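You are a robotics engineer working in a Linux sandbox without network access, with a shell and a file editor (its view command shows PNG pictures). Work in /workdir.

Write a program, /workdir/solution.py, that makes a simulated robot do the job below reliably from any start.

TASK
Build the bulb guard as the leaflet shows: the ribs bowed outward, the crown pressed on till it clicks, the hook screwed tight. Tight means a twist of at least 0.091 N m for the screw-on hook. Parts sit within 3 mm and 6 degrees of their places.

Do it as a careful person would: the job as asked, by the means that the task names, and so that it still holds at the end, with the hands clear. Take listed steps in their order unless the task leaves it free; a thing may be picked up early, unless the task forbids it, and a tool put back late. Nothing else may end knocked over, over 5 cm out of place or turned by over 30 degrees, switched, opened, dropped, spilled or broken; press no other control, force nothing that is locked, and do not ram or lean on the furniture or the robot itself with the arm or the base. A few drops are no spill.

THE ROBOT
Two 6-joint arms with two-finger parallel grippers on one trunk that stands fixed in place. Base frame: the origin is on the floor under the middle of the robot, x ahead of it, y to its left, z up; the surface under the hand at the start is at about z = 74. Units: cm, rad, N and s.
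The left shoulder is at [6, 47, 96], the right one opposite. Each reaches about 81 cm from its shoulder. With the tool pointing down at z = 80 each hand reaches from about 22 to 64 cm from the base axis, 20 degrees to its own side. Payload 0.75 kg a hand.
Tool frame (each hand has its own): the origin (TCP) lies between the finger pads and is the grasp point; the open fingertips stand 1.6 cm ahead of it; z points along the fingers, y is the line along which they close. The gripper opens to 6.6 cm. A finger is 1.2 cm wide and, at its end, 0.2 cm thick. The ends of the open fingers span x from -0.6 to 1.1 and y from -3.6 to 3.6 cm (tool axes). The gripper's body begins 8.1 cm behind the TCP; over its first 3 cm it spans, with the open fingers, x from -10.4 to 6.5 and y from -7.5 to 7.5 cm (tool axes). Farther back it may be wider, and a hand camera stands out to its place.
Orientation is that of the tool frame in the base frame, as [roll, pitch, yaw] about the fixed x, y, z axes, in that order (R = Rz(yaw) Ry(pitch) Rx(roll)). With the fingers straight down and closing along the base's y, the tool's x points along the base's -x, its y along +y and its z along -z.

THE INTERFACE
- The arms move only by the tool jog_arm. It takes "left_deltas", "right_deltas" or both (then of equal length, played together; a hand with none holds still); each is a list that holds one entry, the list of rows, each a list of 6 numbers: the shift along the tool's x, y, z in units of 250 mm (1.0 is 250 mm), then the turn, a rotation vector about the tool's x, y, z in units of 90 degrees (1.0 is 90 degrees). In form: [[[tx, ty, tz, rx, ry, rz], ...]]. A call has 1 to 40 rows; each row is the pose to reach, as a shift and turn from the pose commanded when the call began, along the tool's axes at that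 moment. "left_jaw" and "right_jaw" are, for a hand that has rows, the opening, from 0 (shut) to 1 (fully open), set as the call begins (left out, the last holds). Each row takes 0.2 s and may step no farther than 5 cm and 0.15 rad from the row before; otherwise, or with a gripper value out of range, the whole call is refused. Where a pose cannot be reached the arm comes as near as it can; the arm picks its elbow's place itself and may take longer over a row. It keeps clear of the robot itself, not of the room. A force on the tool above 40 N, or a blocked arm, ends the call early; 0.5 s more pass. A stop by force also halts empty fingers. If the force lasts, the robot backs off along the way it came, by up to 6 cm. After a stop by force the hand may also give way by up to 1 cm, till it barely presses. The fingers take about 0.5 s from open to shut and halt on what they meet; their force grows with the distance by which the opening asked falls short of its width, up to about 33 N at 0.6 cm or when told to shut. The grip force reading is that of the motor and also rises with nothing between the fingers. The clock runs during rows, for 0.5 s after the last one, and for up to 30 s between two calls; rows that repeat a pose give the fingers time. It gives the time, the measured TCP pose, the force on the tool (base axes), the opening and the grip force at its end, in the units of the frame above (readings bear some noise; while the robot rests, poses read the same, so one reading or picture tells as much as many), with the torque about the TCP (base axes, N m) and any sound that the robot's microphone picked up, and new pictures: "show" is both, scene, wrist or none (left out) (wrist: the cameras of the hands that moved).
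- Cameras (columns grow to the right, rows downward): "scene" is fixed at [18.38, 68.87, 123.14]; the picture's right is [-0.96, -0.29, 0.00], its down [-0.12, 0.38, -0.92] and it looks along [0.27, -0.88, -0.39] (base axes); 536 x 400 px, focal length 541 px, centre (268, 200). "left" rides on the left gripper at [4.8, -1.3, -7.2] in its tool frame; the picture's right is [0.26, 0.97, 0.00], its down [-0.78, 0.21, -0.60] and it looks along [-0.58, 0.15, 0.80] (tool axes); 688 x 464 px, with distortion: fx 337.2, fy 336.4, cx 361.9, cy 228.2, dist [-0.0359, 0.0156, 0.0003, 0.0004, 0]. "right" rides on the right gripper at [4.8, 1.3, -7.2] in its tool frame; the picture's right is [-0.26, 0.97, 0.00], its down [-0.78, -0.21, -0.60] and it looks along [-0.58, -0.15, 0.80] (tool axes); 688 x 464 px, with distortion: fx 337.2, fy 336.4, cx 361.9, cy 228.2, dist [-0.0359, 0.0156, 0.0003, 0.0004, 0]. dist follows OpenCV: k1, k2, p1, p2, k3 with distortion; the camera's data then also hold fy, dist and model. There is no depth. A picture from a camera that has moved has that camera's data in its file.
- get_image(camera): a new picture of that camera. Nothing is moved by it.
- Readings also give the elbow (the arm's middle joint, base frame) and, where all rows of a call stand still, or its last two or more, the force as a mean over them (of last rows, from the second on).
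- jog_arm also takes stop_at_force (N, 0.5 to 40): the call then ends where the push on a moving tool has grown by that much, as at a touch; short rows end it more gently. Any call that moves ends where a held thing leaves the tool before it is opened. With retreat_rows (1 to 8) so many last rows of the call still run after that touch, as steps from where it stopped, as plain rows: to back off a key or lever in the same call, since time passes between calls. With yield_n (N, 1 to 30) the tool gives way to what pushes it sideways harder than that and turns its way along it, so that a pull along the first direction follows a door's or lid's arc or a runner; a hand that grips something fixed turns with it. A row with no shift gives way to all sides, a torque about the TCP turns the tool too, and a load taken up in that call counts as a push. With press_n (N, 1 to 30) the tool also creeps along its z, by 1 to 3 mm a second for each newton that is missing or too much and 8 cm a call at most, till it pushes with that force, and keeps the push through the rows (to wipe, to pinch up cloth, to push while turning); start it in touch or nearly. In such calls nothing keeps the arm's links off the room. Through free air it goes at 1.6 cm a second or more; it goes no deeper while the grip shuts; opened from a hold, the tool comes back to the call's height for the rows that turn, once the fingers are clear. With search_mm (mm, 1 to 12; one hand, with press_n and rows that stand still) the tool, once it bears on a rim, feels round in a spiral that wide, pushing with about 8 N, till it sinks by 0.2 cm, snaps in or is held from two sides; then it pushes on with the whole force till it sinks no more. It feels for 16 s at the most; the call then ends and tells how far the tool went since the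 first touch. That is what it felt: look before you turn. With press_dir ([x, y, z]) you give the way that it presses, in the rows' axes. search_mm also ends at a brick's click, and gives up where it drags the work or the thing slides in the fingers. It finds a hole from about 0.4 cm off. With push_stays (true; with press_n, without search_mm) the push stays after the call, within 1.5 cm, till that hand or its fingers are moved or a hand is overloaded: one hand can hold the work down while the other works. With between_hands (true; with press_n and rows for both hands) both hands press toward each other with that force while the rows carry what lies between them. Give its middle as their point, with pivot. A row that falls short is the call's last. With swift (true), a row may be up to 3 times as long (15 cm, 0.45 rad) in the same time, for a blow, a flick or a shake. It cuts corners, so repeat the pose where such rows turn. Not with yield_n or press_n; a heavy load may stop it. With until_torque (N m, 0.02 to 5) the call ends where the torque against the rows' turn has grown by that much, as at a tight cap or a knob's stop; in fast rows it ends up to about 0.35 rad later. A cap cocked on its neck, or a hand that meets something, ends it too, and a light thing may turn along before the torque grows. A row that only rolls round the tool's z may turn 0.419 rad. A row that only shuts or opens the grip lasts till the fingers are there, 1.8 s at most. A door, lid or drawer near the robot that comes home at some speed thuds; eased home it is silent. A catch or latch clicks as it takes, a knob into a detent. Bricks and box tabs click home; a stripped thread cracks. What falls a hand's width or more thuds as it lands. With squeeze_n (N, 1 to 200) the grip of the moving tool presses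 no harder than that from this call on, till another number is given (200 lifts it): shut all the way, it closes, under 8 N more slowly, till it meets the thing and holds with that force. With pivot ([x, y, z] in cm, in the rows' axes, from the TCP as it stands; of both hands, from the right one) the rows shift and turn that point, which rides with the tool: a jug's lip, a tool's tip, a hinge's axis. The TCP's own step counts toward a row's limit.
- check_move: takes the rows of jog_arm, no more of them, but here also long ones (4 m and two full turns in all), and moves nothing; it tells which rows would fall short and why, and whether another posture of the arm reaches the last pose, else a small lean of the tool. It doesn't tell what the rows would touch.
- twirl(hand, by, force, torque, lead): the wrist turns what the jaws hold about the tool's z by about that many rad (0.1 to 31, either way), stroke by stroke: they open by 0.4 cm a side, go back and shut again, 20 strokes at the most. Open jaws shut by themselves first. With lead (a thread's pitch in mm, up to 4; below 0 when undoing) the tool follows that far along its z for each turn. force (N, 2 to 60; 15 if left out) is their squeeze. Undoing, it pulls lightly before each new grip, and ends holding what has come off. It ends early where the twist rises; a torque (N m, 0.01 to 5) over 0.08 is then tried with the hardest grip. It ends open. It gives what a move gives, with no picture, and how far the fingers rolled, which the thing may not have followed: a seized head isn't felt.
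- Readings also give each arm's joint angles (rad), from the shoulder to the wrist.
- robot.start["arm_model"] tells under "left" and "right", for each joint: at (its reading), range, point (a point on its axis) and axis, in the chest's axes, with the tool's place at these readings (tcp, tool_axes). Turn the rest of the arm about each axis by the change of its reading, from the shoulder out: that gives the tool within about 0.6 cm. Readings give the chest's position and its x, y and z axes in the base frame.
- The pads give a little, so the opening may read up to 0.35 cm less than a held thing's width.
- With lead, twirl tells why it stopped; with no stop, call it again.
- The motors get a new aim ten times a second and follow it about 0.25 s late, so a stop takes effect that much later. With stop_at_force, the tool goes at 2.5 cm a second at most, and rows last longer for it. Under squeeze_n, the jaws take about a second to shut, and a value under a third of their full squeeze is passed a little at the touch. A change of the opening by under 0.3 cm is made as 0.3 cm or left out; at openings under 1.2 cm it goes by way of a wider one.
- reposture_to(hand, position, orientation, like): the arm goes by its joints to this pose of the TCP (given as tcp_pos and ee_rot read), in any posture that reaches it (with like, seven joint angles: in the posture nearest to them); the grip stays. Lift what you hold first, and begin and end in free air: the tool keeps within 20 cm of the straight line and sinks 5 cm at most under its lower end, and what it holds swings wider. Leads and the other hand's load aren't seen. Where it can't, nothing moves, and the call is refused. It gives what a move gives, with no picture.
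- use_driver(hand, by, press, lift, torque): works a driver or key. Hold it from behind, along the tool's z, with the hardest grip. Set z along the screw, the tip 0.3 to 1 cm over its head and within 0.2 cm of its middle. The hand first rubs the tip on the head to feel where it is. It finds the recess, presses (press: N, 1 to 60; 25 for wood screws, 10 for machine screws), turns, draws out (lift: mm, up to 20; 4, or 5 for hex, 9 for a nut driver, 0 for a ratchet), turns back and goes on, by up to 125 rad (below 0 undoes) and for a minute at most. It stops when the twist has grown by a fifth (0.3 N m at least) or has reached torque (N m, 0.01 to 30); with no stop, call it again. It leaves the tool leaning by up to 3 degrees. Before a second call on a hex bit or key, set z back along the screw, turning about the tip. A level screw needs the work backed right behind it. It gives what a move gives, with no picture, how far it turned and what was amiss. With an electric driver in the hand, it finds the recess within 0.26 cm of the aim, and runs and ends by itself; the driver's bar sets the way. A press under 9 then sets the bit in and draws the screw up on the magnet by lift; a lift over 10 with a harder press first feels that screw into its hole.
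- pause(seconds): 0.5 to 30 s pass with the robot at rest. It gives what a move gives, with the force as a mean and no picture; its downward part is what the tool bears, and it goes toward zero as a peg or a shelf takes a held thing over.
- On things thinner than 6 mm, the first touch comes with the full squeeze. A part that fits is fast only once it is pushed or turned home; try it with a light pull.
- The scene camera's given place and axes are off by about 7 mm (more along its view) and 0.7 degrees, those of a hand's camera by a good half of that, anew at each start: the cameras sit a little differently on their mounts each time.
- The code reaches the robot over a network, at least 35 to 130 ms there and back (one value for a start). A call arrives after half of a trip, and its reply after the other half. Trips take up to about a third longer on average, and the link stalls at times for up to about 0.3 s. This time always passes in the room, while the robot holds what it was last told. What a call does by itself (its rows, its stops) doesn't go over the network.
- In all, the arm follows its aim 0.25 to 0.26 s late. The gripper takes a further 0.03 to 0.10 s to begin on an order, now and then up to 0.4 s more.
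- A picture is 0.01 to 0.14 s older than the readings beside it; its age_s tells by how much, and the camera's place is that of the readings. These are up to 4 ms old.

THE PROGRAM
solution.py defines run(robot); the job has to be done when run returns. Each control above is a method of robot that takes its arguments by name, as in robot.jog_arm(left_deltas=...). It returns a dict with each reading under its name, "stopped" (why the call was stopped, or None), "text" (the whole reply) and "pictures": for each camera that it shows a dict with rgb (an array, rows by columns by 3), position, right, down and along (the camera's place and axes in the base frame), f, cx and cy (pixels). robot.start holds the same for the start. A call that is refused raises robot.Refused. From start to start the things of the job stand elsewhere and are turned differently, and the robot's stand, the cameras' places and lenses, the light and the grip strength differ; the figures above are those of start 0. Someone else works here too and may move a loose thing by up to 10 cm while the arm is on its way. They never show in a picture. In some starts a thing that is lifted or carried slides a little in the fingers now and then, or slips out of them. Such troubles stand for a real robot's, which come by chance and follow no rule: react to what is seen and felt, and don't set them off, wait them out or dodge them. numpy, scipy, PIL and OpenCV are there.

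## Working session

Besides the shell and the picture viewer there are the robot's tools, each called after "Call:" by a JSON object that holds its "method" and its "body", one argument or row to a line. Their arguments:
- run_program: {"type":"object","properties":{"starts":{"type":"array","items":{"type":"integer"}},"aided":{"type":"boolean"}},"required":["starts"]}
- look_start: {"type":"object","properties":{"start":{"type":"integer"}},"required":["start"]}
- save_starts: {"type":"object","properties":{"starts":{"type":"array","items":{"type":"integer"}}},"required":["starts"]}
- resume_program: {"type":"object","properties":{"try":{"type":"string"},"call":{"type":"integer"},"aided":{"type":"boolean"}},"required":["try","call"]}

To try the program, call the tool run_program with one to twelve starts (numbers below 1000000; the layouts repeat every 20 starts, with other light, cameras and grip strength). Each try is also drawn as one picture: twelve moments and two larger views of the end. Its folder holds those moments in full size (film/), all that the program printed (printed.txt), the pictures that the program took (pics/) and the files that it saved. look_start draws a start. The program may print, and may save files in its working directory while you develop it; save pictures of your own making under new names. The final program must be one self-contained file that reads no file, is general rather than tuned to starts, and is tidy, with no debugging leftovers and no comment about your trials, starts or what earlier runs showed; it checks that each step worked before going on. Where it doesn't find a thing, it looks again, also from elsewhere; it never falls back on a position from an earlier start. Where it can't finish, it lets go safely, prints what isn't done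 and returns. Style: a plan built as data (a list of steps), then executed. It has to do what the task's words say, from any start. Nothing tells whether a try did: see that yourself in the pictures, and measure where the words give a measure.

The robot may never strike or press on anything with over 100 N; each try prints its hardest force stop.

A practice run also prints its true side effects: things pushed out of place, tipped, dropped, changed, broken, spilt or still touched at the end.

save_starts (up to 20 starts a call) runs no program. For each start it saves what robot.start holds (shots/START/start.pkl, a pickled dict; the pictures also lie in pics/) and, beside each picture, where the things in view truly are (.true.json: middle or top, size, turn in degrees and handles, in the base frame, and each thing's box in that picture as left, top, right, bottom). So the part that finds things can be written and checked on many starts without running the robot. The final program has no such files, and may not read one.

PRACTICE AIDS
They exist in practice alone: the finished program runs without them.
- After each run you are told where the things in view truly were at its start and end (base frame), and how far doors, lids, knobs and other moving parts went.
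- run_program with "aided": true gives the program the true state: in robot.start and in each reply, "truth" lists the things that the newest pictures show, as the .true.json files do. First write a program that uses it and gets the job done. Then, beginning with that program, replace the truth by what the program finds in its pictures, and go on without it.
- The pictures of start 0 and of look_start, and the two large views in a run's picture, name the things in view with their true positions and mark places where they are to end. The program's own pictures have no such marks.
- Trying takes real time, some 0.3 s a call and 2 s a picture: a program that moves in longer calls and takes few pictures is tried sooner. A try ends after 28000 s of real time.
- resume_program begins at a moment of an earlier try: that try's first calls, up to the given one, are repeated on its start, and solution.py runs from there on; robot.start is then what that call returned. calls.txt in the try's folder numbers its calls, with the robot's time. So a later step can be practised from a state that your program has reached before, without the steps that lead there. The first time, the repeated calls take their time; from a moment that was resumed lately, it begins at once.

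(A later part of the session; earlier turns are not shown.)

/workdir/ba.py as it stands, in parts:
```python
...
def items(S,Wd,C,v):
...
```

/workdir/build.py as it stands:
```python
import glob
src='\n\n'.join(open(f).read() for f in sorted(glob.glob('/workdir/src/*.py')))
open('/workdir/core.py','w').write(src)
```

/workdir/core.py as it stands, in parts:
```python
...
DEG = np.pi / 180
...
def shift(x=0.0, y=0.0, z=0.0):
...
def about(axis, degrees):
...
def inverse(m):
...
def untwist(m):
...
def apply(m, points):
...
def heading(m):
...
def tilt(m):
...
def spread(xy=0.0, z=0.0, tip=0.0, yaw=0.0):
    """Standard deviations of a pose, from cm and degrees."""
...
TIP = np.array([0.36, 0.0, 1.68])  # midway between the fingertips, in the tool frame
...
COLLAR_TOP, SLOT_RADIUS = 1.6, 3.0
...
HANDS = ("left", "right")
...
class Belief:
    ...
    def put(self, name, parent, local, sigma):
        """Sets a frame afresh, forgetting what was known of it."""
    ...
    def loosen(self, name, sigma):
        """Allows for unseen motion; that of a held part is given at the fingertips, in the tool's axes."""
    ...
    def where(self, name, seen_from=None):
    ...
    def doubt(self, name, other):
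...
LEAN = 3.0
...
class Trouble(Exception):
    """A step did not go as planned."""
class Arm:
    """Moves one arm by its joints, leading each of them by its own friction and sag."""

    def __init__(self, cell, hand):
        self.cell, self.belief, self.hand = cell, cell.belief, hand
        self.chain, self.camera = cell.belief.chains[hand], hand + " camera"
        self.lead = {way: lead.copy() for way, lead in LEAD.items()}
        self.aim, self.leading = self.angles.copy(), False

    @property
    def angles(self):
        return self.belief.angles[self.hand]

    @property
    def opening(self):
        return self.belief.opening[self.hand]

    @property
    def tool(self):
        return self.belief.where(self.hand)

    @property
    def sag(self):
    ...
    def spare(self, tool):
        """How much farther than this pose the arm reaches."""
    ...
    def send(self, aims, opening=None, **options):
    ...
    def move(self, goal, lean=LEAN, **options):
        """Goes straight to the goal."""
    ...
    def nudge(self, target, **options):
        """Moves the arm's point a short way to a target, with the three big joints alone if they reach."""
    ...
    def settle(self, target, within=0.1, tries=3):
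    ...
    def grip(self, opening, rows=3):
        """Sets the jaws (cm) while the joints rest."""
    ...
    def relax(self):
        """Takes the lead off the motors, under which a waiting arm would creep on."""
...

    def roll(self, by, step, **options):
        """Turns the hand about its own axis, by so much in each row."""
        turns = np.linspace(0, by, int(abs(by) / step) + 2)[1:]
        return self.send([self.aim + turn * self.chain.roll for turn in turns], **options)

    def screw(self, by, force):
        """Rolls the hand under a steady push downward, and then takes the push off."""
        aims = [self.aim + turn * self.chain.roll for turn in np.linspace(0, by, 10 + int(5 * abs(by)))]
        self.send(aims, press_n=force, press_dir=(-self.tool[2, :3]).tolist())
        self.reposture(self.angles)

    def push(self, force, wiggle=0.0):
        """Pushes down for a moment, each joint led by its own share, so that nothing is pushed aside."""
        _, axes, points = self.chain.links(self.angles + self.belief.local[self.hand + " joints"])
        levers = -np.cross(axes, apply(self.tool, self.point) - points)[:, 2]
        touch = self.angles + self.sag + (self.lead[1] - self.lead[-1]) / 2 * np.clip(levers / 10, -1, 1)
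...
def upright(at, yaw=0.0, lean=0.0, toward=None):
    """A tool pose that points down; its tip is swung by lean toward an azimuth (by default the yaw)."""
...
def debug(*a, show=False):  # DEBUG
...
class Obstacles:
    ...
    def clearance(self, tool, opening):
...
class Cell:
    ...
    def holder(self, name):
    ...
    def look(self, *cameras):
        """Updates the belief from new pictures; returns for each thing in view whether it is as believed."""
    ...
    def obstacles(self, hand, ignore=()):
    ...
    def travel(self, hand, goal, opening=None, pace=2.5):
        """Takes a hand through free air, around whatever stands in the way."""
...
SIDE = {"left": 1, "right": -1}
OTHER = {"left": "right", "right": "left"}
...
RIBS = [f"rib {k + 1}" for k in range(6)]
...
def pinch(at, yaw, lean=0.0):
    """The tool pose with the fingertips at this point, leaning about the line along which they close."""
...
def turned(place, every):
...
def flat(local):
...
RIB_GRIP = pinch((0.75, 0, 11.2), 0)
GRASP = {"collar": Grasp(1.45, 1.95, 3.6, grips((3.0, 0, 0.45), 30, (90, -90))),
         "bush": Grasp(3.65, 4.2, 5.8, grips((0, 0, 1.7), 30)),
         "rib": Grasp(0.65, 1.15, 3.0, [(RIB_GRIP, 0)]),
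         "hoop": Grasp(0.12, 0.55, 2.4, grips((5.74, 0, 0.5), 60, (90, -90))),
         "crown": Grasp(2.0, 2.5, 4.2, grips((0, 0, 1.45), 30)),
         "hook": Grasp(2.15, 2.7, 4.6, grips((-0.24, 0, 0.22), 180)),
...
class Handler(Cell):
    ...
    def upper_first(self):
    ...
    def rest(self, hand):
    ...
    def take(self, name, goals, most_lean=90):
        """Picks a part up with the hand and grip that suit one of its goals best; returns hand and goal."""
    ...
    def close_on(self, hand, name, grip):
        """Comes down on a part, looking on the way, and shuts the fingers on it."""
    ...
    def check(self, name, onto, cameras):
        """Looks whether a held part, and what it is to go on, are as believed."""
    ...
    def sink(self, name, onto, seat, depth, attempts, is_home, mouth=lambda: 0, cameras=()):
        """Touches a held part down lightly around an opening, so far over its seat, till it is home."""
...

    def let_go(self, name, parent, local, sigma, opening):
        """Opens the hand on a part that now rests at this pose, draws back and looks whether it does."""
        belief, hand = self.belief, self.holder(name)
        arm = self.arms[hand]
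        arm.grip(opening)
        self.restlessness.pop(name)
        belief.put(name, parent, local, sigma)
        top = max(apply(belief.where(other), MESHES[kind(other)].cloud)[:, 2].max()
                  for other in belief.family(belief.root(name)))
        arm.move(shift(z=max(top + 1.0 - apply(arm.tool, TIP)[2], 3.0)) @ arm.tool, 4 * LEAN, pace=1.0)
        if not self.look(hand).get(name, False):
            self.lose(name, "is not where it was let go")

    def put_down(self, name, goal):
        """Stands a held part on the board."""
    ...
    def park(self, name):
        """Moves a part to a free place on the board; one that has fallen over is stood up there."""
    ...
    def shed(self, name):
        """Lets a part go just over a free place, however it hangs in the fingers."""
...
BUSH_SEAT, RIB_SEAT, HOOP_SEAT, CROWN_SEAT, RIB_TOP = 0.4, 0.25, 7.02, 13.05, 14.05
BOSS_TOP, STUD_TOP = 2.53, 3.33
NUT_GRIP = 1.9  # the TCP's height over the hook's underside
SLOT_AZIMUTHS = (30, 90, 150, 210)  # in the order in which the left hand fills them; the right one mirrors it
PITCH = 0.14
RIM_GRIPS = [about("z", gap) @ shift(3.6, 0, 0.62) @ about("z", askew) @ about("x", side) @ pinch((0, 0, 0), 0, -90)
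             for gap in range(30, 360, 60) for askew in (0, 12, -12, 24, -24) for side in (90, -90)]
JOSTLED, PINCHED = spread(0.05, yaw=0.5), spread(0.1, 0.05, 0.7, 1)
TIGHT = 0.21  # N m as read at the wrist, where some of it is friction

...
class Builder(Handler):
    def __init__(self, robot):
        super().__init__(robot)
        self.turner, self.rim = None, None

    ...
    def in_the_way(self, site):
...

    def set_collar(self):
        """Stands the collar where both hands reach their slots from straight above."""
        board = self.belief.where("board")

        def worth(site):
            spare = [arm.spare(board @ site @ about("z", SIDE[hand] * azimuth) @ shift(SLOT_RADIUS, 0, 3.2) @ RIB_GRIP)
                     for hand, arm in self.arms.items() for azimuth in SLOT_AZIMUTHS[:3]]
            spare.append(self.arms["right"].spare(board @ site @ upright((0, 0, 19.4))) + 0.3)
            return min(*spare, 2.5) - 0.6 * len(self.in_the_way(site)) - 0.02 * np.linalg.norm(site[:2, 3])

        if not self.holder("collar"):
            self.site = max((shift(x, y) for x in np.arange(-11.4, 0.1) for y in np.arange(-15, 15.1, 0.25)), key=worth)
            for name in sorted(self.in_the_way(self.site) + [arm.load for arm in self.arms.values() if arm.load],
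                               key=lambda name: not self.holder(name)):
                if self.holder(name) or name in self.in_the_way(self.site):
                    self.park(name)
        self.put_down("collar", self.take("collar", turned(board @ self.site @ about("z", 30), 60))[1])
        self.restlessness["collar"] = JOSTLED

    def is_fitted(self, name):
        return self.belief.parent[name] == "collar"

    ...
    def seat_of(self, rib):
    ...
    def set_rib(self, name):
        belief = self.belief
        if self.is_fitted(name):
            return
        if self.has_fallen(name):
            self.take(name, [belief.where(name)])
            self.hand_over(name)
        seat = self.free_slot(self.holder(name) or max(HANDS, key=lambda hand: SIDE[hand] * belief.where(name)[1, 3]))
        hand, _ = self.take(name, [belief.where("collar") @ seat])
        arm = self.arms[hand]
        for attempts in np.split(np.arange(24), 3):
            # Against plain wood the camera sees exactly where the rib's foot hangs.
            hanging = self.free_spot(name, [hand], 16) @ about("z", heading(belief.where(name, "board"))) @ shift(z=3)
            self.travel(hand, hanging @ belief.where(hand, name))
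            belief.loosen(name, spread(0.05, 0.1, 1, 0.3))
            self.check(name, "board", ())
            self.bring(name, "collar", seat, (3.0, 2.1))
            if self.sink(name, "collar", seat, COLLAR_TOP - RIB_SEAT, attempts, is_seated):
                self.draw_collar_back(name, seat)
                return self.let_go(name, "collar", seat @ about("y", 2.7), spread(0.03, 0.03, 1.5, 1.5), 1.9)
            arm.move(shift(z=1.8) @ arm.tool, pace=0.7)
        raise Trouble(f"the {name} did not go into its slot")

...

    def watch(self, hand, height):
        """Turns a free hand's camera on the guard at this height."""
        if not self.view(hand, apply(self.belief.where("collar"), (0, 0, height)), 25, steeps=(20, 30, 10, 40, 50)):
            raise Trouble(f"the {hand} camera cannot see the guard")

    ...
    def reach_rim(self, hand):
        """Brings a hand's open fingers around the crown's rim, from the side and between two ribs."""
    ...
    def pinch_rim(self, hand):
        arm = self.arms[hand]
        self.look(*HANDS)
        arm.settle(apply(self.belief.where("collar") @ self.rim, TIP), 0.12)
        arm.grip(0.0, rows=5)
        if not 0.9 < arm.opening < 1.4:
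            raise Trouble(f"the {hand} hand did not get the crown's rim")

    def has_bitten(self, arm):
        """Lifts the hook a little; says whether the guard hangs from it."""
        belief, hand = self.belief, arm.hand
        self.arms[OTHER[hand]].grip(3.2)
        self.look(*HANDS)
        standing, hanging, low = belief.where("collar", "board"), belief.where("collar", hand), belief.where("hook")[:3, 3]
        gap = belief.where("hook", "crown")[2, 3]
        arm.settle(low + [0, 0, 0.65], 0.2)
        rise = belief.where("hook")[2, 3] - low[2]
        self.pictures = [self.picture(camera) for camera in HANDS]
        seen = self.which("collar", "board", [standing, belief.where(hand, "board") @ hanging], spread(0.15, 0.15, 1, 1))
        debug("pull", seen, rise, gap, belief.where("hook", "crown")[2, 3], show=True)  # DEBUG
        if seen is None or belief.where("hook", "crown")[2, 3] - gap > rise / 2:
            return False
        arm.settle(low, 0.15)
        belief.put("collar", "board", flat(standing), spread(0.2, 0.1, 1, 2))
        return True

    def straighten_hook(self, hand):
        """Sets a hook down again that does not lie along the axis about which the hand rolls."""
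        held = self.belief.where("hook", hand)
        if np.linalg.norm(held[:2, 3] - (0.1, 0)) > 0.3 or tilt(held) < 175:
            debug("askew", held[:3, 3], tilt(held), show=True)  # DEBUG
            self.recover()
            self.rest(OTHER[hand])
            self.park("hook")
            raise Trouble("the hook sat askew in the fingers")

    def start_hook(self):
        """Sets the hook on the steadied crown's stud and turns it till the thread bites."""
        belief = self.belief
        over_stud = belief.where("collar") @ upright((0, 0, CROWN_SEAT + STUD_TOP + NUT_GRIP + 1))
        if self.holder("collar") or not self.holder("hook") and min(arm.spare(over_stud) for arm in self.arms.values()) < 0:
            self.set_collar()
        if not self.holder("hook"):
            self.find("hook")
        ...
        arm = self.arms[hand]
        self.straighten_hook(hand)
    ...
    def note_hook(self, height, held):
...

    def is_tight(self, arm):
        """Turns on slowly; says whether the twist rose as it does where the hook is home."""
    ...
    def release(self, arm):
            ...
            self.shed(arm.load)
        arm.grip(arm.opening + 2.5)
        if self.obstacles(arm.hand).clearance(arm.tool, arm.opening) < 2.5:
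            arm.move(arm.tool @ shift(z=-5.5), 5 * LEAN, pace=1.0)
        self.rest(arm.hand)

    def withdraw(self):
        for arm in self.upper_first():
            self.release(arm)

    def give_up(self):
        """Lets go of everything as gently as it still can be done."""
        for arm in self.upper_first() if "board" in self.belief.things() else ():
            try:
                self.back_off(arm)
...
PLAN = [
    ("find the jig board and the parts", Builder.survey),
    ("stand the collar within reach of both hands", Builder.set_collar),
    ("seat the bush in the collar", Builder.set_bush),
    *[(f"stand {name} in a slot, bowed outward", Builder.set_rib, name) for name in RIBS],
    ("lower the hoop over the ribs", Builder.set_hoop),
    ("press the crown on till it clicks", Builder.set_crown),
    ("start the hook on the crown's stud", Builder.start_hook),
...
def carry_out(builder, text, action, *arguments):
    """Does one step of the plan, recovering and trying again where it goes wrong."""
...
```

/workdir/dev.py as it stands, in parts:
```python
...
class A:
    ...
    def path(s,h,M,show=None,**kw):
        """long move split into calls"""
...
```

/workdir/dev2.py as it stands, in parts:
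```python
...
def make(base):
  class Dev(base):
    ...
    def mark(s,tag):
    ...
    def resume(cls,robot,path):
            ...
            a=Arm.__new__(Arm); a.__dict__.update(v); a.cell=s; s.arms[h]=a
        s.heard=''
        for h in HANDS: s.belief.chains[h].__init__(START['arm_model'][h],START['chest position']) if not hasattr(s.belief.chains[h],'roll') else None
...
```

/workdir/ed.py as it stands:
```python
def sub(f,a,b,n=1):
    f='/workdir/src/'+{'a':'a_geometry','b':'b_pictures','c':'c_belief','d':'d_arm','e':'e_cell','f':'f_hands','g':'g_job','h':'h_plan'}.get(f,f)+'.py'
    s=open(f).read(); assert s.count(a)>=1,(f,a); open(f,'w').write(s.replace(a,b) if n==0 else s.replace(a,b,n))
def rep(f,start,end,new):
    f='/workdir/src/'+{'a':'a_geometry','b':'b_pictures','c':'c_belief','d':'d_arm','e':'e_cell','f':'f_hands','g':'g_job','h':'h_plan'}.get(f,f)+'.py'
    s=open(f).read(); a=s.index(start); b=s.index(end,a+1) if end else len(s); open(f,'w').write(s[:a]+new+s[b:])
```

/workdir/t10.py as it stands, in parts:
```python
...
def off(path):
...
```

```bash
cd /workdir && head -c 3500 runs/049_start108/printed.txt; echo; echo ------; tail -n 25 runs/048_start110/printed.txt | cut -c1-260; ls my
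```

```text
621 n28 q 2.19 tw 0.074 z 0.070 F [2.  6.9 5.3] | oF [ 1.3 -1.9 -0.4] oT 0.03 2.5
630 n32 q 2.19 tw 0.071 z 0.070 F [3.1 8.  2.3] | oF [ 0.7 -2.9  0.3] oT 0.03 2.42
639 n32 q 2.19 tw 0.046 z 0.050 F [-0.8 -0.6 -0.3] | oF [-1.8 -2.9  1.6] oT 0.01 2.51
648 n32 q 2.19 tw 0.037 z 0.040 F [0.2 0.4 1.2] | oF [ 0.4 -2.3  0.8] oT -0.02 2.5
655 n32 q 2.19 tw 0.030 z 0.030 F [-2.3  0.5 -6.3] | oF [-0.6 -2.3  3. ] oT 0.05 2.5
663 n32 q 2.19 tw 0.026 z 0.030 F [-0.1  0.8 -0.4] | oF [-0.8 -1.3  1. ] oT 0.02 2.51
672 n32 q 2.19 tw 0.037 z 0.040 F [-2.7 -6.3 -1. ] | oF [-0.4 -0.4  3.6] oT 0.01 2.5
679 n32 q 2.19 tw 0.058 z 0.060 F [-2.9 -2.   0.7] | oF [-0.1 -1.8  1.6] oT -0.01 2.42
687 n32 q 2.19 tw 0.027 z 0.030 F [-0.9  1.5 -2.8] | oF [-0.3 -1.5  1.7] oT -0.02 2.34
694 n32 q 2.19 tw 0.023 z 0.020 F [2.  6.2 2.8] | oF [ 0.6 -2.2 -1.8] oT -0.01 2.34
   call 701 jog_arm stopped in row 12 (right hand): the torque grew by the amount asked; c=m {}
701 n32 q 0.17 tw -0.073 z -0.070 F [ 0.8 -0.3 -0.5] | oF [-1.   0.4  1.5] oT 0.06 2.32
     collar [34.7, -1.6, 77.2] y-33.0 t3 hoop [34.7, -1.4, 84.1] y-160.0 t3 crown [34.5, -1.0, 91.1] y-33.0 t3 hook [34.4, -0.9, 94.6] y-154.0 t3
702 n7 q 0.23 tw 0.114 z 0.110 F [-3.  -4.9 -0.4] | oF [0.3 0.7 0.5] oT -0.05 2.32
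     collar [34.4, -1.5, 77.2] y-36.0 t2 hoop [34.5, -1.2, 84.1] y-163.0 t2 crown [34.4, -0.9, 91.1] y-36.0 t2 hook [34.3, -0.8, 94.6] y-158.0 t2
703 n7 q 0.30 tw 0.199 z 0.190 F [-0.2  2.2 -0.2] | oF [ 0.8 -0.3 -1. ] oT -0.08 2.32
     collar [34.4, -1.2, 77.1] y-38.0 t2 hoop [34.4, -1.0, 84.0] y-166.0 t2 crown [34.2, -0.8, 91.0] y-39.0 t2 hook [34.1, -0.7, 94.5] y-162.0 t2
704 n7 q 0.38 tw 0.156 z 0.150 F [1.6 6.3 1.6] | oF [-0.4 -1.2 -2.1] oT -0.03 2.32
     collar [34.5, -0.9, 77.0] y-40.0 t1 hoop [34.4, -0.9, 83.9] y-167.0 t1 crown [34.1, -0.7, 90.9] y-40.0 t1 hook [34.0, -0.7, 94.4] y-165.0 t2
705 n7 q 0.46 tw 0.145 z 0.140 F [-0.4  3.6  1.2] | oF [ 0.8 -1.9 -1.5] oT -0.02 2.32
     collar [34.5, -0.9, 77.0] y-40.0 t2 hoop [34.4, -0.9, 83.9] y-168.0 t2 crown [34.1, -0.7, 90.9] y-41.0 t2 hook [34.0, -0.7, 94.4] y-170.0 t2
706 n7 q 0.55 tw 0.158 z 0.150 F [-3.9 -3.4  0.5] | oF [ 0.5 -0.7  0.1] oT 0.01 2.32
     collar [34.5, -0.9, 77.1] y-42.0 t2 hoop [34.4, -0.9, 84.0] y-169.0 t2 crown [34.1, -0.7, 90.9] y-42.0 t2 hook [33.9, -0.6, 94.5] y-174.0 t2
707 n7 q 0.62 tw 0.178 z 0.170 F [-1.   5.2  0.3] | oF [ 2.  -2.2 -1.6] oT 0.03 2.32
     collar [34.5, -0.7, 77.1] y-45.0 t2 hoop [34.3, -0.7, 84.0] y-173.0 t2 crown [34.0, -0.6, 90.9] y-46.0 t2 hook [33.8, -0.5, 94.5] y-178.0 t2
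708 n7 q 0.70 tw 0.248 z 0.230 F [-5.5 -0.6 -0.8] | oF [ 1.6 -3.9 -0.6] oT -0.04 2.32
     collar [34.5, -0.5, 77.1] y-48.0 t3 hoop [34.2, -0.6, 84.0] y-176.0 t3 crown [33.8, -0.5, 91.0] y-49.0 t3 hook [33.6, -0.5, 94.5] y179.0 t3
strokes 10 2.32
709 n3 q 0.69 tw -0.003 z 0.000 F [ 5.4  6.5 -0.1] | oF [ 1.4 -0.1  0.2] oT 0.12 5.02
     collar [34.5, -0.5, 77.1] y-48.0 t3 hoop [34.2, -0.6, 84.0] y-176.0 t3 crown [33.8, -0.4, 90.9] y-49.0 t3 hook [33.5, -0.4, 94.5] y179.0 t3
710 n11 q 0.69 tw -0.010 z -0.010 F [-3.4 -4.3 -1.9] | oF [-0.7  0.3  1. ] oT 0.12 5.02
     collar [34.5, -0.5, 77.1] y-48.0 t3 hoop [34.2, -0.5, 84.0] y-176.0 t3 crown [33.8, -0.4, 90.9] y-49.0 t3 hook [33.5, -0.4, 94.5] y179.0 t3
     collar [34.4, -0.5, 76.9] y-48.0 t0 hoop [34.8, -0.6, 83.8] y-175.0 t2 crown [34.4, -0.5, 90.8] y-49.0 t0 hook [34.4, -0.5, 94.3] y179.0 t0
     collar [34.4, -0.5, 76.9] y-48.0 t0 hoop [34.8, -0.6, 83.8] y-176.0 t2 crown 
------
    ~~~~~~^^^^^^^^^^^^^^^^^^^^^
  File "/workdir/core.py", line 1836, in tighten_hook
    stopped = arm.roll(2.2 - arm.angles @ arm.chain.roll, 0.1, until_torque=0.1)["stopped"]
              ~~~~~~~~^^^^^^^^^^^^^^^^^^^^^^^^^^^^^^^^^^^^^^^^^^^^^^^^^^^^^^^^^^
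  File "/workdir/core.py", line 859, in roll
    return self.send([self.aim + turn * self.chain.roll for turn in turns], **options)
           ~~~~~~~~~^^^^^^^^^^^^^^^^^^^^^^^^^^^^^^^^^^^^^^^^^^^^^^^^^^^^^^^^^^^^^^^^^^
  File "/workdir/core.py", line 788, in send
    reply = self.cell.call("jog_arm", **options)
  File "/workdir/dev2.py", line 11, in call
    r=base.call(s,control,**a)
  File "/workdir/core.py", line 976, in call
    reply = getattr(self.robot, control)(**arguments)
           ~~~~~~~~~~~~^^
Refused: the rows must be a list of 1 to 40 entries
screw the hook tight: the left hand has no free way to [ 26.  28. 103.]
screw the hook tight: the right arm cannot reach [40.  3. 96.]
screw the hook tight: the right arm cannot reach [40.  3. 96.]
screw the hook tight: the right arm cannot reach [40.  3. 96.]
screw the hook tight: the right arm cannot reach [40.  3. 96.]
M12@749 FAILED screw the hook tight
a.png
b.png
drops.py
f_job_old.py
final.py
full.py
leaf.png
m1.jpg
mouth.py
scenes.png
src_045
src_047
tighten.txt
```

```bash
cd /workdir && cp -r src my/src_050 && cat > t21.py <<'E'
from t10 import *
for st in range(100,112):
    s=off('runs/048_start%d/mark_10.pkl'%st); b=s.belief; board=b.where('board')
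    c=b.where('collar','board'); over=upright((0,0,CROWN_SEAT+STUD_TOP+NUT_GRIP+1))
    print(st,'board',board[:2,3],'%.0f'%heading(board),'collar',c[:2,3],b.where('collar')[:2,3],'hook',b.where('hook','board')[:2,3],'spare',np.array([s.arms['right'].spare(board@shift(c[0,3],c[1,3]-d)@over) for d in (0,2,4,6)]),'left %.1f'%s.arms['left'].spare(board@shift(c[0,3],c[1,3])@over))
print(s.arms['right'].chain.limits)
E
python3 t21.py; grep -c sink runs/048_start1*/debug.txt
```

```text
100 board [43.94 -8.4 ] -3 collar [-11.68   5.92] [32.54 -1.94] hook [ -7.   -12.51] spare [4.89 6.53 8.16 9.76] left 1.7
101 board [48.75 -0.61] 1 collar [-11.62   0.64] [37.12 -0.11] hook [ -7.   -12.52] spare [1.01 2.55 4.07 5.56] left 0.8
102 board [43.57 -1.15] -2 collar [-10.52   1.  ] [33.1   0.27] hook [ -7.   -12.51] spare [2.8  4.46 6.1  7.71] left 3.3
103 board [45.03 11.05] -1 collar [-10.09 -11.38] [34.76 -0.17] hook [-7.95  4.84] spare [2.35 3.96 5.55 7.11] left 2.1
104 board [46.14  3.87] 2 collar [-11.03  -3.6 ] [35.21 -0.04] hook [  6.29 -26.15] spare [1.99 3.56 5.09 6.59] left 2.0
105 board [41.73 15.46] 1 collar [ -8.46 -14.53] [33.44  0.83] hook [-10.07   0.62] spare [2.16 3.78 5.37 6.93] left 3.5
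106 board [43.2   7.14] 1 collar [-8.49 -7.74] [34.9  -0.81] hook [  6.02 -26.28] spare [2.79 4.35 5.88 7.39] left 1.5
107 board [43.94 14.15] -2 collar [ -9.25 -13.82] [34.22  0.65] hook [-9.87  1.66] spare [1.93 3.58 5.2  6.8 ] left 3.0
108 board [44.87 -1.97] -2 collar [-10.36   1.04] [34.54 -0.65] hook [ -7.  -12.5] spare [2.86 4.48 6.07 7.64] left 1.8
109 board [42.95 -6.95] -0 collar [-10.38   5.41] [32.57 -1.54] hook [ -7.  -12.5] spare [4.55 6.16 7.74 9.3 ] left 2.0
110 board [49.7   1.17] -0 collar [-11.72  -1.09] [37.98  0.12] hook [ -0.03 -11.31] spare [0.43 1.98 3.51 5.01] left 0.6
111 board [44.9   1.06] -1 collar [-9.7  -0.51] [35.19  0.8 ] hook [ 3.34 -9.15] spare [1.34 2.97 4.57 6.15] left 2.6
[[-3.05  3.05]
 [-1.82  1.22]
 [ 0.03  3.11]
 [-3.05  3.05]
 [-1.83  2.2 ]
 [-3.05  3.05]]
runs/048_start100/debug.txt:44
runs/048_start101/debug.txt:37
runs/048_start102/debug.txt:14
runs/048_start103/debug.txt:20
runs/048_start104/debug.txt:24
runs/048_start105/debug.txt:20
runs/048_start106/debug.txt:10
runs/048_start107/debug.txt:30
runs/048_start108/debug.txt:27
runs/048_start109/debug.txt:46
runs/048_start110/debug.txt:22
runs/048_start111/debug.txt:21
```

```bash
cd /workdir && for s in 100 101 102 103 104 105 106 107 108 109 110 111; do echo -n "$s: "; grep '^sink' runs/048_start$s/debug.txt | awk '{k=$2; if($2=="rib")k="r"$3; c[k]++; if(!(k in o)){o[k]=++n; name[n]=k}} END{for(i=1;i<=n;i++) printf "%s=%d ",name[i],c[name[i]]; print ""}'; done; cat my/mouth.py; grep '^sink rib' runs/048_start100/debug.txt | cut -c1-170 | sed -n 1,34p
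```

```text
100: bush=1 r1=2 r2=4 r3=23 r4=9 r5=1 r6=2 crown=1 hook=1 
101: bush=5 r1=3 r2=9 r3=12 r4=4 r5=1 r6=1 crown=1 hook=1 
102: bush=1 r1=1 r2=2 r3=1 r4=1 r5=4 r6=2 crown=1 hook=1 
103: bush=1 r1=3 r2=1 r3=5 r4=5 r5=1 r6=2 crown=1 hook=1 
104: bush=2 r1=1 r2=1 r3=4 r4=3 r5=4 r6=3 crown=5 hook=1 
105: bush=1 r1=2 r2=1 r3=6 r4=1 r5=2 r6=4 crown=1 hook=2 
106: bush=1 r1=1 r2=1 r3=2 r4=1 r5=1 r6=1 crown=1 hook=1 
107: bush=2 r1=5 r2=2 r3=1 r4=13 r5=2 r6=3 crown=1 hook=1 
108: bush=2 r1=5 r2=1 r3=2 r4=2 r5=5 r6=6 crown=3 hook=1 
109: bush=1 r1=2 r2=26 r3=4 r4=1 r5=6 r6=4 crown=1 hook=1 
110: bush=1 r1=1 r2=2 r3=4 r4=6 r5=2 r6=1 crown=2 hook=3 
111: bush=1 r1=1 r2=4 r3=3 r4=2 r5=5 r6=3 crown=1 hook=1 
import sys,time; sys.path.insert(0,'/workdir')
from dev2 import *
RESUME=('048_start109',3)
class Done(Exception): pass
class W(make(Builder)):
    keep=False
    def sink(self, name, onto, seat, depth, attempts, is_home, mouth=lambda: 0, cameras=()):
        belief, hand = self.belief, self.holder(name)
        arm = self.arms[hand]; rng=np.random.default_rng(1)
        def place(x, y, z): return belief.where(onto) @ seat @ shift(x, y, z)
        def offset(): return (inverse(seat) @ belief.where(name, onto))[:3, 3]
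        outward = (place(0, 0, 0)[:3, 3] - arm.chain.points[1]) @ place(0, 0, 0)[:3, :2]; outward/=np.linalg.norm(outward)
        for attempt in range(24):
            aim=rng.uniform(-.06,.06,2)-0.09*outward; reached=depth
            while offset()[2]<depth-0.1: arm.move(place(0,0,offset()[2]+0.5) @ belief.where(hand, name), pace=0.3, free=False)
            arm.move(place(*aim, depth + 0.4) @ belief.where(hand, name), pace=0.5, free=False)
            self.check(name, onto, cameras)
            arm.settle(place(*aim, depth + 0.3)[:3, 3]); above=offset()
            arm.nudge(place(*aim, depth - 0.35)[:3, 3], pace=0.2, free=False); a=offset(); log=''
            if a[2]>1.1:
                for f,wg in [((3,0),(3,.05),(6,.05)),((3,.05),(6,.05)),((6,0),(6,.05))][attempt%3]:
                    arm.push(f,wg); log+=' %d%s:%.2f'%(f,'w'*(wg>0),offset()[2])
                    if offset()[2]<1.0: break
            c=belief.where('collar')[:2,3]; self.check(name, onto, cameras)
            print('above',above,'land',a,log,'seen',offset(),'moved',belief.where('collar')[:2,3]-c)
        raise Done()
def run(robot):
    w=W.resume(robot,'/workdir/runs/%s/mark_%d.pkl'%RESUME)
    try: w.set_rib(RIBS[RESUME[1]-2])
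    except Done: pass
sink rib 1 left 0 aim [-0.01  0.09] landed [0.01 0.15 1.31] seen [0.04 0.12 1.31] tilt [0.01 0.02 0.16] mouth 0 call 116
sink rib 1 left 1 aim [-0.03  0.05] landed [-0.01  0.16 -0.11] seen [ 0.02 -0.01 -0.1 ] tilt [ 0.64  0.02 -0.36] mouth 0 call 125
sink rib 2 left 0 aim [0.07 0.05] landed [ 0.08 -0.01  1.23] seen [0.11 0.1  1.25] tilt [ 0.37 -0.15  0.11] mouth 0 call 161
sink rib 2 left 1 aim [0.01 0.02] landed [-0.08 -0.05  1.22] seen [-0.06  0.08  1.21] tilt [ 0.43 -0.09 -0.08] mouth 0 call 168
sink rib 2 left 2 aim [ 0.04 -0.03] landed [-0.03 -0.    1.22] seen [-0.11 -0.    1.27] tilt [ 0.84  0.31 -0.97] mouth 0 call 174
sink rib 2 left 3 aim [0.07 0.02] landed [-0.09 -0.05 -0.14] seen [ 0.01  0.03 -0.1 ] tilt [ 1.06 -0.69 -0.8 ] mouth 0 call 183
sink rib 3 left 0 aim [ 0.08 -0.05] landed [ 0.1  -0.06  1.37] seen [0.15 0.11 1.41] tilt [-0.19 -0.11  0.08] mouth 0 call 221
sink rib 3 left 1 aim [ 0.   -0.06] landed [-0.15 -0.01  1.3 ] seen [-0.02 -0.    1.32] tilt [-0.3  -0.4  -0.56] mouth 0 call 225
sink rib 3 left 2 aim [ 0.02 -0.09] landed [-0.07 -0.1   1.27] seen [0.01 0.06 1.34] tilt [-0.19 -0.16 -0.3 ] mouth 0 call 230
sink rib 3 left 3 aim [ 0.03 -0.04] landed [ 0.05 -0.03  1.36] seen [0.11 0.13 1.43] tilt [-0.23 -0.19  0.16] mouth 0 call 237
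sink rib 3 left 4 aim [-0.04 -0.08] landed [-0.12 -0.04  1.22] seen [-0.07 -0.    1.12] tilt [-0.36 -0.42 -0.16] mouth 0 call 241
sink rib 3 left 5 aim [ 0.04 -0.09] landed [-0.09 -0.07  1.31] seen [0.02 0.07 1.36] tilt [-0.12 -0.01  0.34] mouth 0 call 247
sink rib 3 left 6 aim [-0.01 -0.03] landed [-0.17  0.08  1.35] seen [-0.07  0.23  1.43] tilt [-0.31 -0.2   0.21] mouth 0 call 252
sink rib 3 left 7 aim [-0.01 -0.13] landed [-0.14 -0.07  1.28] seen [-0.03  0.01  1.32] tilt [-0.33  0.01  0.12] mouth 0 call 258
sink rib 3 left 8 aim [ 0.13 -0.03] landed [-0.06  0.12  1.41] seen [0.03 0.27 1.43] tilt [-0.06 -0.16 -0.  ] mouth 0 call 276
sink rib 3 left 9 aim [ 0.01 -0.09] landed [-0.08 -0.07  1.3 ] seen [-0.    0.01  1.32] tilt [-0.21 -0.23  0.29] mouth 0 call 282
sink rib 3 left 10 aim [ 0.08 -0.15] landed [ 0.07 -0.13  1.39] seen [0.06 0.03 1.43] tilt [-0.14 -0.14  0.56] mouth 0 call 288
sink rib 3 left 11 aim [ 0.06 -0.04] landed [-0.04  0.04  1.37] seen [0.03 0.19 1.42] tilt [-0.    0.11  0.35] mouth 0 call 294
sink rib 3 left 12 aim [-0.03 -0.14] landed [-0.19 -0.08  1.28] seen [-0.06 -0.01  1.3 ] tilt [-0.16  0.06  0.24] mouth 0 call 301
sink rib 3 left 13 aim [ 0.1  -0.12] landed [-0.05  0.02  1.42] seen [0.05 0.13 1.44] tilt [-0.33 -0.09  0.37] mouth 0 call 306
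sink rib 3 left 14 aim [-0.01 -0.05] landed [-0.2   0.03  1.4 ] seen [-0.06  0.18  1.43] tilt [ 0.22 -0.03  0.21] mouth 0 call 312
sink rib 3 left 15 aim [ 0.02 -0.19] landed [-0.11 -0.1   1.33] seen [-0.06  0.03  1.33] tilt [ 0.01 -0.34  0.3 ] mouth 0 call 319
sink rib 3 left 16 aim [0.14 0.  ] landed [-0.04  0.08  1.41] seen [0.04 0.31 1.42] tilt [0.06 0.26 0.13] mouth 0 call 339
sink rib 3 left 17 aim [-0.02 -0.11] landed [-0.09 -0.08  1.34] seen [0.02 0.   1.36] tilt [-0.3  -0.18  0.31] mouth 0 call 343
sink rib 3 left 18 aim [ 0.1  -0.16] landed [-0.09 -0.11  1.31] seen [-0.01  0.01  1.33] tilt [-0.39 -0.14  0.34] mouth 0 call 348
sink rib 3 left 19 aim [ 0.04 -0.01] landed [-0.13  0.07  1.38] seen [0.01 0.2  1.43] tilt [-0.03 -0.18 -0.1 ] mouth 0 call 352
sink rib 3 left 20 aim [-0.02 -0.17] landed [-0.07  0.01  0.9 ] seen [-0.07 -0.01  0.93] tilt [-0.21 -0.58 -1.03] mouth 0 call 357
sink rib 3 left 21 aim [0. 0.] landed [-0.08  0.06  0.44] seen [-0.1  -0.01  0.49] tilt [ 0.25  0.02 -0.83] mouth 0 call 362
sink rib 3 left 22 aim [0. 0.] landed [-0.18  0.1  -0.01] seen [-0.09 -0.03  0.02] tilt [ 0.39  0.21 -1.65] mouth 0 call 368
sink rib 4 right 0 aim [-0.01 -0.09] landed [-0.06  0.16  1.25] seen [0.   0.13 1.26] tilt [-0.19  0.04 -0.4 ] mouth 0 call 411
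sink rib 4 right 1 aim [-0.02 -0.1 ] landed [0.01 0.22 1.23] seen [0.02 0.12 1.21] tilt [-0.31 -0.21 -0.31] mouth 0 call 419
sink rib 4 right 2 aim [-0.01 -0.14] landed [0.03 0.21 1.42] seen [0.08 0.09 1.41] tilt [-0.04 -0.24 -0.07] mouth 0 call 424
sink rib 4 right 3 aim [-0.  -0.1] landed [0.02 0.13 1.2 ] seen [0.04 0.09 1.19] tilt [-0.29  0.02 -0.12] mouth 0 call 429
sink rib 4 right 4 aim [-0.06 -0.13] landed [-0.11  0.09  1.21] seen [-0.05  0.1   1.21] tilt [-0.29 -0.09  0.02] mouth 0 call 434
```

```bash
cd /workdir && cat > e1.py <<'E'
from ed import *
# ---- arm
sub('d','''    @property
    def sag(self):''','''    @property
    def rolled(self):
        return self.angles @ self.chain.roll

    @property
    def sag(self):''')
rep('d','    def roll(self, by, step, **options):','    def screw(','''    def roll(self, by, step, **options):
        """Turns the hand about its own axis, by so much in each row; says whether it was stopped."""
        aim, roll = self.aim, self.chain.roll
        turns = np.linspace(0, by, min(int(abs(by) / step), 39) + 2)[1:]
        stopped = self.send([aim + turn * roll for turn in turns], **options)["stopped"]
        if stopped:
            self.send([aim + (self.rolled - aim @ roll) * roll] * 2)
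        return bool(stopped)

    def inch(self, by):
        """Rolls the hand on a little and waits there; returns the twist against it (N m)."""
        aim = self.aim + by * self.chain.roll
        return -self.tool[:3, 2] @ self.send([(self.aim + aim) / 2] + [aim] * 6)[self.hand + "_wrist_torque"]

''')
# ---- sink
rep('f','    def sink(self, name, onto','    def let_go(','''    def sink(self, name, onto, seat, depth, attempts, is_home, mouth=lambda: 0, cameras=(), coax=0):
        """Touches a held part down lightly around an opening, so far over its seat, till it is home.

        A part that keeps catching in the opening's mouth is coaxed with a wiggle under this force.
        """
        belief, hand = self.belief, self.holder(name)
        arm = self.arms[hand]

        def place(x, y, z):
            return belief.where(onto) @ seat @ shift(x, y, z)

        def offset():
            return (inverse(seat) @ belief.where(name, onto))[:3, 3]

        # An arm that is held up by what it touches slides away from its shoulder.
        outward = (place(0, 0, 0)[:3, 3] - arm.chain.points[1]) @ place(0, 0, 0)[:3, :2]
        slides, stalls = [0.15 * outward / np.linalg.norm(outward)], 0
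        for attempt in itertools.count(attempts[0]):
            reached = min(offset()[2], depth)
            if reached < depth - 0.3 and stalls < 2:
                aim, stalls = np.zeros(2), stalls + 1
                arm.move(place(0, 0, reached - 0.3) @ belief.where(hand, name), pace=0.2, free=False)
            elif attempt > attempts[-1]:
                return False
            else:
                around = 0.02 * np.sqrt(attempt) * np.array([np.cos(2.4 * attempt), np.sin(2.4 * attempt)])
                aim, stalls, reached = mouth() + around - 0.6 * np.mean(slides, 0), 0, depth
                arm.move(place(*aim, depth + 0.4) @ belief.where(hand, name), pace=0.5, free=False)
                arm.settle(place(*aim, depth + 0.3)[:3, 3])
            first = aim  # DEBUG
            while reached > -0.1:
                arm.nudge(place(*aim, max(reached - 0.35, -0.2))[:3, 3], pace=0.2, free=False)
                if offset()[2] > reached - 0.15:
                    break
                reached = offset()[2]
                aim = aim * (reached > depth - 0.3)
            landed = offset()  # DEBUG
            self.check(name, onto, cameras)
            debug("sink", name, hand, attempt, "aim", first, "landed", landed, "seen", offset(), "tilt", untwist(inverse(seat) @ belief.where(name, onto))[3:] / DEG, "mouth", mouth(), "call", self.n)  # DEBUG
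            if offset()[2] > depth - 0.3:
                slides.append(np.clip(offset()[:2] - aim, -0.3, 0.3))
                if coax and attempt > 1 and np.abs(offset()[:2]).max() < 0.15:
                    before = belief.where(onto)[:2, 3]  # DEBUG
                    arm.push(coax, wiggle=0.05)
                    belief.loosen(onto, spread(0.2, yaw=2))
                    self.check(name, onto, cameras)
                    debug("coaxed", offset(), "moved", belief.where(onto)[:2, 3] - before)  # DEBUG
            if is_home(offset()):
                return True

''')
sub('g','COLLAR_TOP - RIB_SEAT, attempts, is_seated):','COLLAR_TOP - RIB_SEAT, attempts, is_seated, coax=3):')
# ---- sites
rep('g','    def set_collar(self):','    def is_fitted(','''    def move_collar(self, reach):
        """Stands the collar, with all that is on it, at the site that leaves the hands the most reach."""
        board, here = self.belief.where("board"), self.belief.where("collar", "board")[:2, 3]

        def worth(site):
            return reach(board @ site) - 0.6 * len(self.in_the_way(site)) - 0.02 * np.linalg.norm(site[:2, 3] - here)

        if not self.holder("collar"):
            self.site = max((shift(x, y) for x in np.arange(-11.4, 0.1) for y in np.arange(-20, 20.1, 0.25)), key=worth)
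            for name in sorted(self.in_the_way(self.site) + [arm.load for arm in self.arms.values() if arm.load],
                               key=lambda name: not self.holder(name)):
                if self.holder(name) or name in self.in_the_way(self.site):
                    self.park(name)
        self.put_down("collar", self.take("collar", turned(board @ self.site @ about("z", 30), 60))[1])
        self.restlessness["collar"] = JOSTLED

    def set_collar(self):
        """Stands the collar where both hands reach their slots from straight above."""
        def reach(place):
            slots = [arm.spare(place @ about("z", SIDE[hand] * azimuth) @ shift(SLOT_RADIUS, 0, 3.2) @ RIB_GRIP)
                     for hand, arm in self.arms.items() for azimuth in SLOT_AZIMUTHS[:3]]
            return min(*slots, self.arms["right"].spare(place @ OVER_STUD) + 0.3, 2.5)

        self.move_collar(reach)

    def set_guard(self):
        """Moves the guard if the hand that is to turn the hook hardly reaches over it."""
        belief = self.belief
        hand = self.holder("hook") or max(HANDS, key=lambda hand: SIDE[hand] * belief.where("hook")[1, 3])

        def reach(place):
            return min(self.arms[hand].spare(place @ OVER_STUD), self.arms[OTHER[hand]].spare(place @ OVER_STUD) + 8, 3)

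        if self.holder("collar") or reach(belief.where("collar")) < (0.3 if self.holder("hook") else 1.3):
            self.move_collar(reach)

''')
sub('g','PITCH = 0.14\n','PITCH = 0.14\nOVER_STUD = upright((0, 0, CROWN_SEAT + STUD_TOP + NUT_GRIP + 1))\n')
sub('g','''        over_stud = belief.where("collar") @ upright((0, 0, CROWN_SEAT + STUD_TOP + NUT_GRIP + 1))
        if self.holder("collar") or not self.holder("hook") and min(arm.spare(over_stud) for arm in self.arms.values()) < 0:
            self.set_collar()
''','''        self.set_guard()
''')
# ---- true ribs
sub('g','''    def watch(self, hand, height):''','''    def lean_of(self, rib):
        """How far a fitted rib leans outward, in degrees."""
        return untwist(inverse(self.seat_of(rib)) @ self.belief.local[rib])[4] / DEG

    def true_ribs(self):
        """Pushes out, with the shut fingers, any rib that the hoop has left leaning in."""
        belief = self.belief
        for _ in range(5):
            rib = min(RIBS, key=self.lean_of)
            debug("leans", np.array([self.lean_of(rib) for rib in RIBS]), np.array([belief.doubt(rib, "collar")[4] / DEG for rib in RIBS]), belief.local["hoop"][:3, 3], show=self.lean_of(rib) < -1.2)  # DEBUG
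            if self.clicked or self.lean_of(rib) > -1.2:
                return
            seat = belief.where("collar") @ self.seat_of(rib)
            hand = max(HANDS, key=lambda hand: SIDE[hand] * (seat - belief.where("collar"))[1, 3])
            arm = self.arms[hand]
            self.rest(OTHER[hand])
            self.travel(hand, seat @ pinch((-1.6, 0, 15.5), 0), 0.0)
            self.look(hand)
            seat = belief.where("collar") @ self.seat_of(rib)
            arm.move(seat @ pinch((-1.6, 0, 13), 0), pace=0.7)
            for x in (-1.0, -0.42, -1.6):
                arm.settle(apply(seat, (x, 0, 13)), 0.12, 2)
            arm.move(seat @ pinch((-1.6, 0, 16.5), 0), 2 * LEAN, pace=0.7, opening=4.0)
            for name in RIBS:
                belief.loosen(name, spread(tip=1.5))
            belief.loosen("hoop", spread(0.15, 0.05, 1))
            self.look(hand)

    def watch(self, hand, height):''')
# ---- steadying and tightening
sub('g','self.turner, self.rim = None, None','self.turner, self.steadier, self.rim = None, None, None')
sub('g','''            raise Trouble(f"the {hand} hand did not get the crown's rim")
''','''            raise Trouble(f"the {hand} hand did not get the crown's rim")
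        self.steadier = hand

    def level_guard(self, within):
        """Moves the hand on the crown's rim till the guard stands flat, to so many degrees."""
        belief, hand = self.belief, self.steadier
        for _ in range(5):
            standing = flat(belief.where("collar", "board"))
            debug("level", untwist(inverse(standing) @ belief.where("collar", "board")) / spread(1, 1, 1, 1), belief.local["hoop"][:2, 3], "call", self.n)  # DEBUG
            if tilt(belief.where("collar", "board")) < within:
                return
            self.arms[hand].move(belief.where("board") @ standing @ belief.where(hand, "collar"), pace=0.15, free=False)
            belief.put("collar", "board", standing, spread(0.25, 0.1, 1.5, 1.5))
            self.look(*HANDS)

    def let_rim_go(self):
        """Opens the steadying hand on a guard that stands flat: one that dropped back would toss its hoop."""
        self.look(*HANDS)
        try:
            self.level_guard(0.6)
        finally:
            self.arms[self.steadier].grip(3.2)
            self.steadier = None

    def back_off(self, arm):
        if arm.hand == self.steadier:
            self.let_rim_go()
        super().back_off(arm)
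''')
sub('g','''        self.arms[OTHER[hand]].grip(3.2)
        self.look(*HANDS)
''','''        self.let_rim_go()
        self.look(*HANDS)
''')
rep('g','    def is_tight(self, arm):','    def withdraw(','''    def turn_hook(self, arm):
        """Rolls the hand to the end of its stroke; says whether the hook came tight on the way.

        It turns quickly while the twist is low, and by small steps once that rises.
        """
        twists = []
        while arm.rolled < 2.9:
            twists.append(arm.inch(0.08))
            if twists[-1] > TIGHT and np.maximum(np.subtract(twists, RUNNING), 0).sum() > 0.32:
                debug("twists", np.array(twists), show=True)  # DEBUG
                return True
            if len(twists) > 1 and max(twists[-2:]) < RUNNING:
                debug("twists", np.array(twists), arm.rolled)  # DEBUG
                if arm.rolled > 2.1 or not arm.roll(2.2 - arm.rolled, 0.1, until_torque=0.1):
                    break
                twists = []
        return False

    def regrip_hook(self, arm, height):
        """Opens the fingers, rolls them back and shuts them again on the nut, which stands at this height."""
        belief = self.belief
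        arm.grip(5.0)
        arm.roll(-np.pi, 0.4)
        self.look(arm.hand)
        self.level_guard(2.0)
        nut = apply(belief.where("crown"), (0, 0, height + NUT_GRIP - PITCH / 4))
        goal = upright(nut, heading(arm.tool) + 180)
        debug("regrip", untwist(inverse(arm.tool) @ goal) / spread(1, 1, 1, 1))  # DEBUG
        if tilt(inverse(goal) @ arm.tool) > 1.0:
            arm.move(goal, pace=0.5)
        arm.settle(nut + arm.tool[:3, :3] @ TIP, 0.15)
        arm.grip(0.0, rows=4)

    def tighten_hook(self):
        """Runs the hook down by half turns while the other hand steadies the crown."""
        belief, hand = self.belief, self.turner
        arm, grasp = self.arms[hand], GRASP["hook"]
        if arm.opening > grasp.widest:
            self.close_on(hand, "hook", max((grip for grip, lean in grasp.grips if not lean),
                                            key=lambda grip: (belief.where("hook", hand) @ grip)[0, 0]))
            self.reach_rim(OTHER[hand])
        self.pinch_rim(OTHER[hand])
        height = belief.local["hook"][2, 3]
        for stroke in range(18):
            if arm.rolled > 1.0:
                self.regrip_hook(arm, height)
                height = max(height - PITCH / 2, BOSS_TOP)
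            if not grasp.narrowest < arm.opening < grasp.widest:
                raise Trouble("the fingers have lost the hook's nut")
            held = belief.where("hook", hand)
            if self.turn_hook(arm):
                debug("strokes", stroke, arm.opening, show=True)  # DEBUG
                arm.relax()
                belief.loosen("collar", spread(0.3, 0.1, 1.5, 8))
                return self.note_hook(BOSS_TOP, held)
            self.note_hook(height, held)
        raise Trouble("the hook did not come tight")

    def release(self, arm):
        """Opens a hand, over a free place if it carries a part, and takes it clear."""
        if arm.load:
            self.shed(arm.load)
        if arm.hand == self.steadier:
            self.let_rim_go()
        arm.grip(min(arm.opening + 2.5, 5.0))
        if self.obstacles(arm.hand).clearance(arm.tool, arm.opening) < 2.5:
            arm.move(arm.tool @ shift(z=-5.5), 5 * LEAN, pace=1.0)

''')
rep('g','    def withdraw(','    def give_up(','''    def withdraw(self):
        arms = self.upper_first()
        for arm in arms:
            self.release(arm)
        for arm in arms:
            self.rest(arm.hand)

''')
sub('g','''                self.release(arm)
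            except''','''                self.release(arm)
                self.rest(arm.hand)
            except''')
sub('g','TIGHT = 0.21  # N m as read at the wrist, where some of it is friction','RUNNING, TIGHT = 0.11, 0.16  # N m as read at the wrist, where some of it is friction')
sub('h','''    ("press the crown on''','''    ("stand the ribs out against the hoop", Builder.true_ribs),
    ("press the crown on''')
E
PYTHONPATH=/workdir python3 e1.py && python3 build.py && grep -n "steadier" src/*.py | wc -l; cat runs/048_start108/printed.txt | tail -8 | cut -c1-300; cat runs/048_start102/printed.txt | tail -8 | cut -c1-300
```

```text
7
M8@439 trace hoop left True 0.91 [ 0.11 -0.09 -0.09 -0.33  0.18 -1.49] call 460
M9@474    call 535 jog_arm None {'heard': 'snap'}
M10@541 found hook board [ -7.01 -12.52   0.  ] 0.0 view 0
pull 0 0.62 3.09 3.09
M11@607    call 684 jog_arm stopped in row 3 (right hand): the torque grew by the amount asked; c=m {}
   call 703 jog_arm stopped in row 13 (right hand): the torque grew by the amount asked; c=m {}
strokes 11 2.36
M12@713 M13@721 M14@732 
M0@18 M1@45 M2@83 M3@122 M4@166 M5@206 M6@245 M7@300 M8@346 M9@386    call 434 jog_arm None {'heard': 'snap'}
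M10@440 found hook board [ -7.   -12.52   0.  ] 0.0 view 0
pull 1 0.8 3.06 3.05
M11@538    call 622 jog_arm stopped in row 15 (right hand): the torque grew by the amount asked; c=m {}
strokes 10 2.36
M12@627 M13@635 M14@641 
```

```bash
cd /workdir && cat > e2.py <<'E'
from ed import *
rep('g','    def let_rim_go(self):','    def back_off(','''    def let_rim_go(self, levelled=True):
        """Opens the steadying hand on a guard that stands flat: one that dropped back would toss its hoop."""
        try:
            if levelled:
                self.look(*HANDS)
                self.level_guard(0.6)
        finally:
            self.arms[self.steadier].grip(3.2)
            self.steadier = None

''')
sub('g','''        self.let_rim_go()
        self.look(*HANDS)
''','''        self.let_rim_go(levelled=False)
        self.look(*HANDS)
''')
sub('g','''        arm.grip(min(arm.opening + 2.5, 5.0))
''','''        else:
            arm.grip(arm.opening + 2.5)
''')
E
PYTHONPATH=/workdir python3 e2.py && python3 build.py && sed -i "s/s.heard=''$/s.heard=''; s.__dict__.setdefault('steadier',None)/" dev2.py && cat > my/full.py <<'E'
import sys,time; sys.path.insert(0,'/workdir')
from dev2 import *
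RESUME=None
def run(robot):
    w=make(Builder)(robot) if not RESUME else make(Builder).resume(robot,'/workdir/runs/%s/mark_%d.pkl'%RESUME[:2])
    for k,step in enumerate(PLAN):
        if RESUME and k<=RESUME[-1]: continue
        ok=carry_out(w,*step); w.mark(str(k))
        if not ok: print('FAILED',step[0]); w.give_up(); return
E
sed "s/^RESUME=None/RESUME=('048_start108',11,12)/" my/full.py > solution.py
```

```text
(no output)
```

Call:
{"method": "resume_program", "body": {
  "try": "048_start108",
  "call": 607
}}

```text
start 108: the program ran to its end; ended at 1357 s after 158 calls; force stops 0; side effects: none; picture: runs/051_start108/film.png
truly, at the start (base frame, cm): guard collar middle [44.7, -2.0, 76.9], turned -92.0 degrees; holder bush middle [37.6, 11.2, 77.3], turned -92.0 degrees; curved guard rib middle [41.0, 18.6, 82.9], turned -2.0 degrees; curved guard rib middle [41.2, 24.8, 82.9], turned -2.0 degrees; curved guard rib middle [41.4, 31.0, 82.9], turned -2.0 degrees; curved guard rib middle [38.8, -22.4, 82.9], turned -2.0 degrees; curved guard rib middle [38.6, -28.6, 82.9], turned -2.0 degrees; curved guard rib middle [38.4, -34.8, 82.9], turned -2.0 degrees; guard hoop middle [52.7, 16.7, 76.8], turned -92.0 degrees; guard crown middle [52.6, -19.3, 77.7], turned -92.0 degrees; screw-on hook middle [37.3, -14.4, 78.9], turned -92.0 degrees; bulb guard jig board middle [44.7, -2.0, 75.6], turned -92.0 degrees; bulb guard leaflet middle [74.3, -14.9, 87.3], turned -89.0 degrees
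truly, at the end (base frame, cm): guard collar middle [35.3, 0.0, 76.9], turned -52.0 degrees; holder bush middle [35.3, -0.1, 77.7], turned -113.0 degrees; curved guard rib middle [39.6, 0.5, 83.2], turned 7.0 degrees; curved guard rib middle [36.9, 4.0, 83.2], turned 68.0 degrees; curved guard rib middle [32.6, 3.4, 83.2], turned 128.0 degrees; curved guard rib middle [37.8, -3.2, 83.3], turned -52.0 degrees; curved guard rib middle [33.6, -4.1, 83.2], turned -112.0 degrees; curved guard rib middle [31.0, -0.7, 83.2], turned -171.0 degrees; guard hoop middle [35.3, -0.1, 83.8], turned -179.0 degrees; guard crown middle [35.3, 0.0, 90.8], turned -53.0 degrees; screw-on hook middle [35.2, 0.0, 94.3], turned 175.0 degrees; bulb guard jig board middle [44.7, -2.0, 75.6], turned -92.0 degrees
   call 730 jog_arm stopped in row 12 (right hand): the torque grew by the amount asked; c=m {}
twists [0.11 0.15 0.12 0.17 0.25 0.27]
strokes 10 2.32
M13@739 M14@754 M15@765
```

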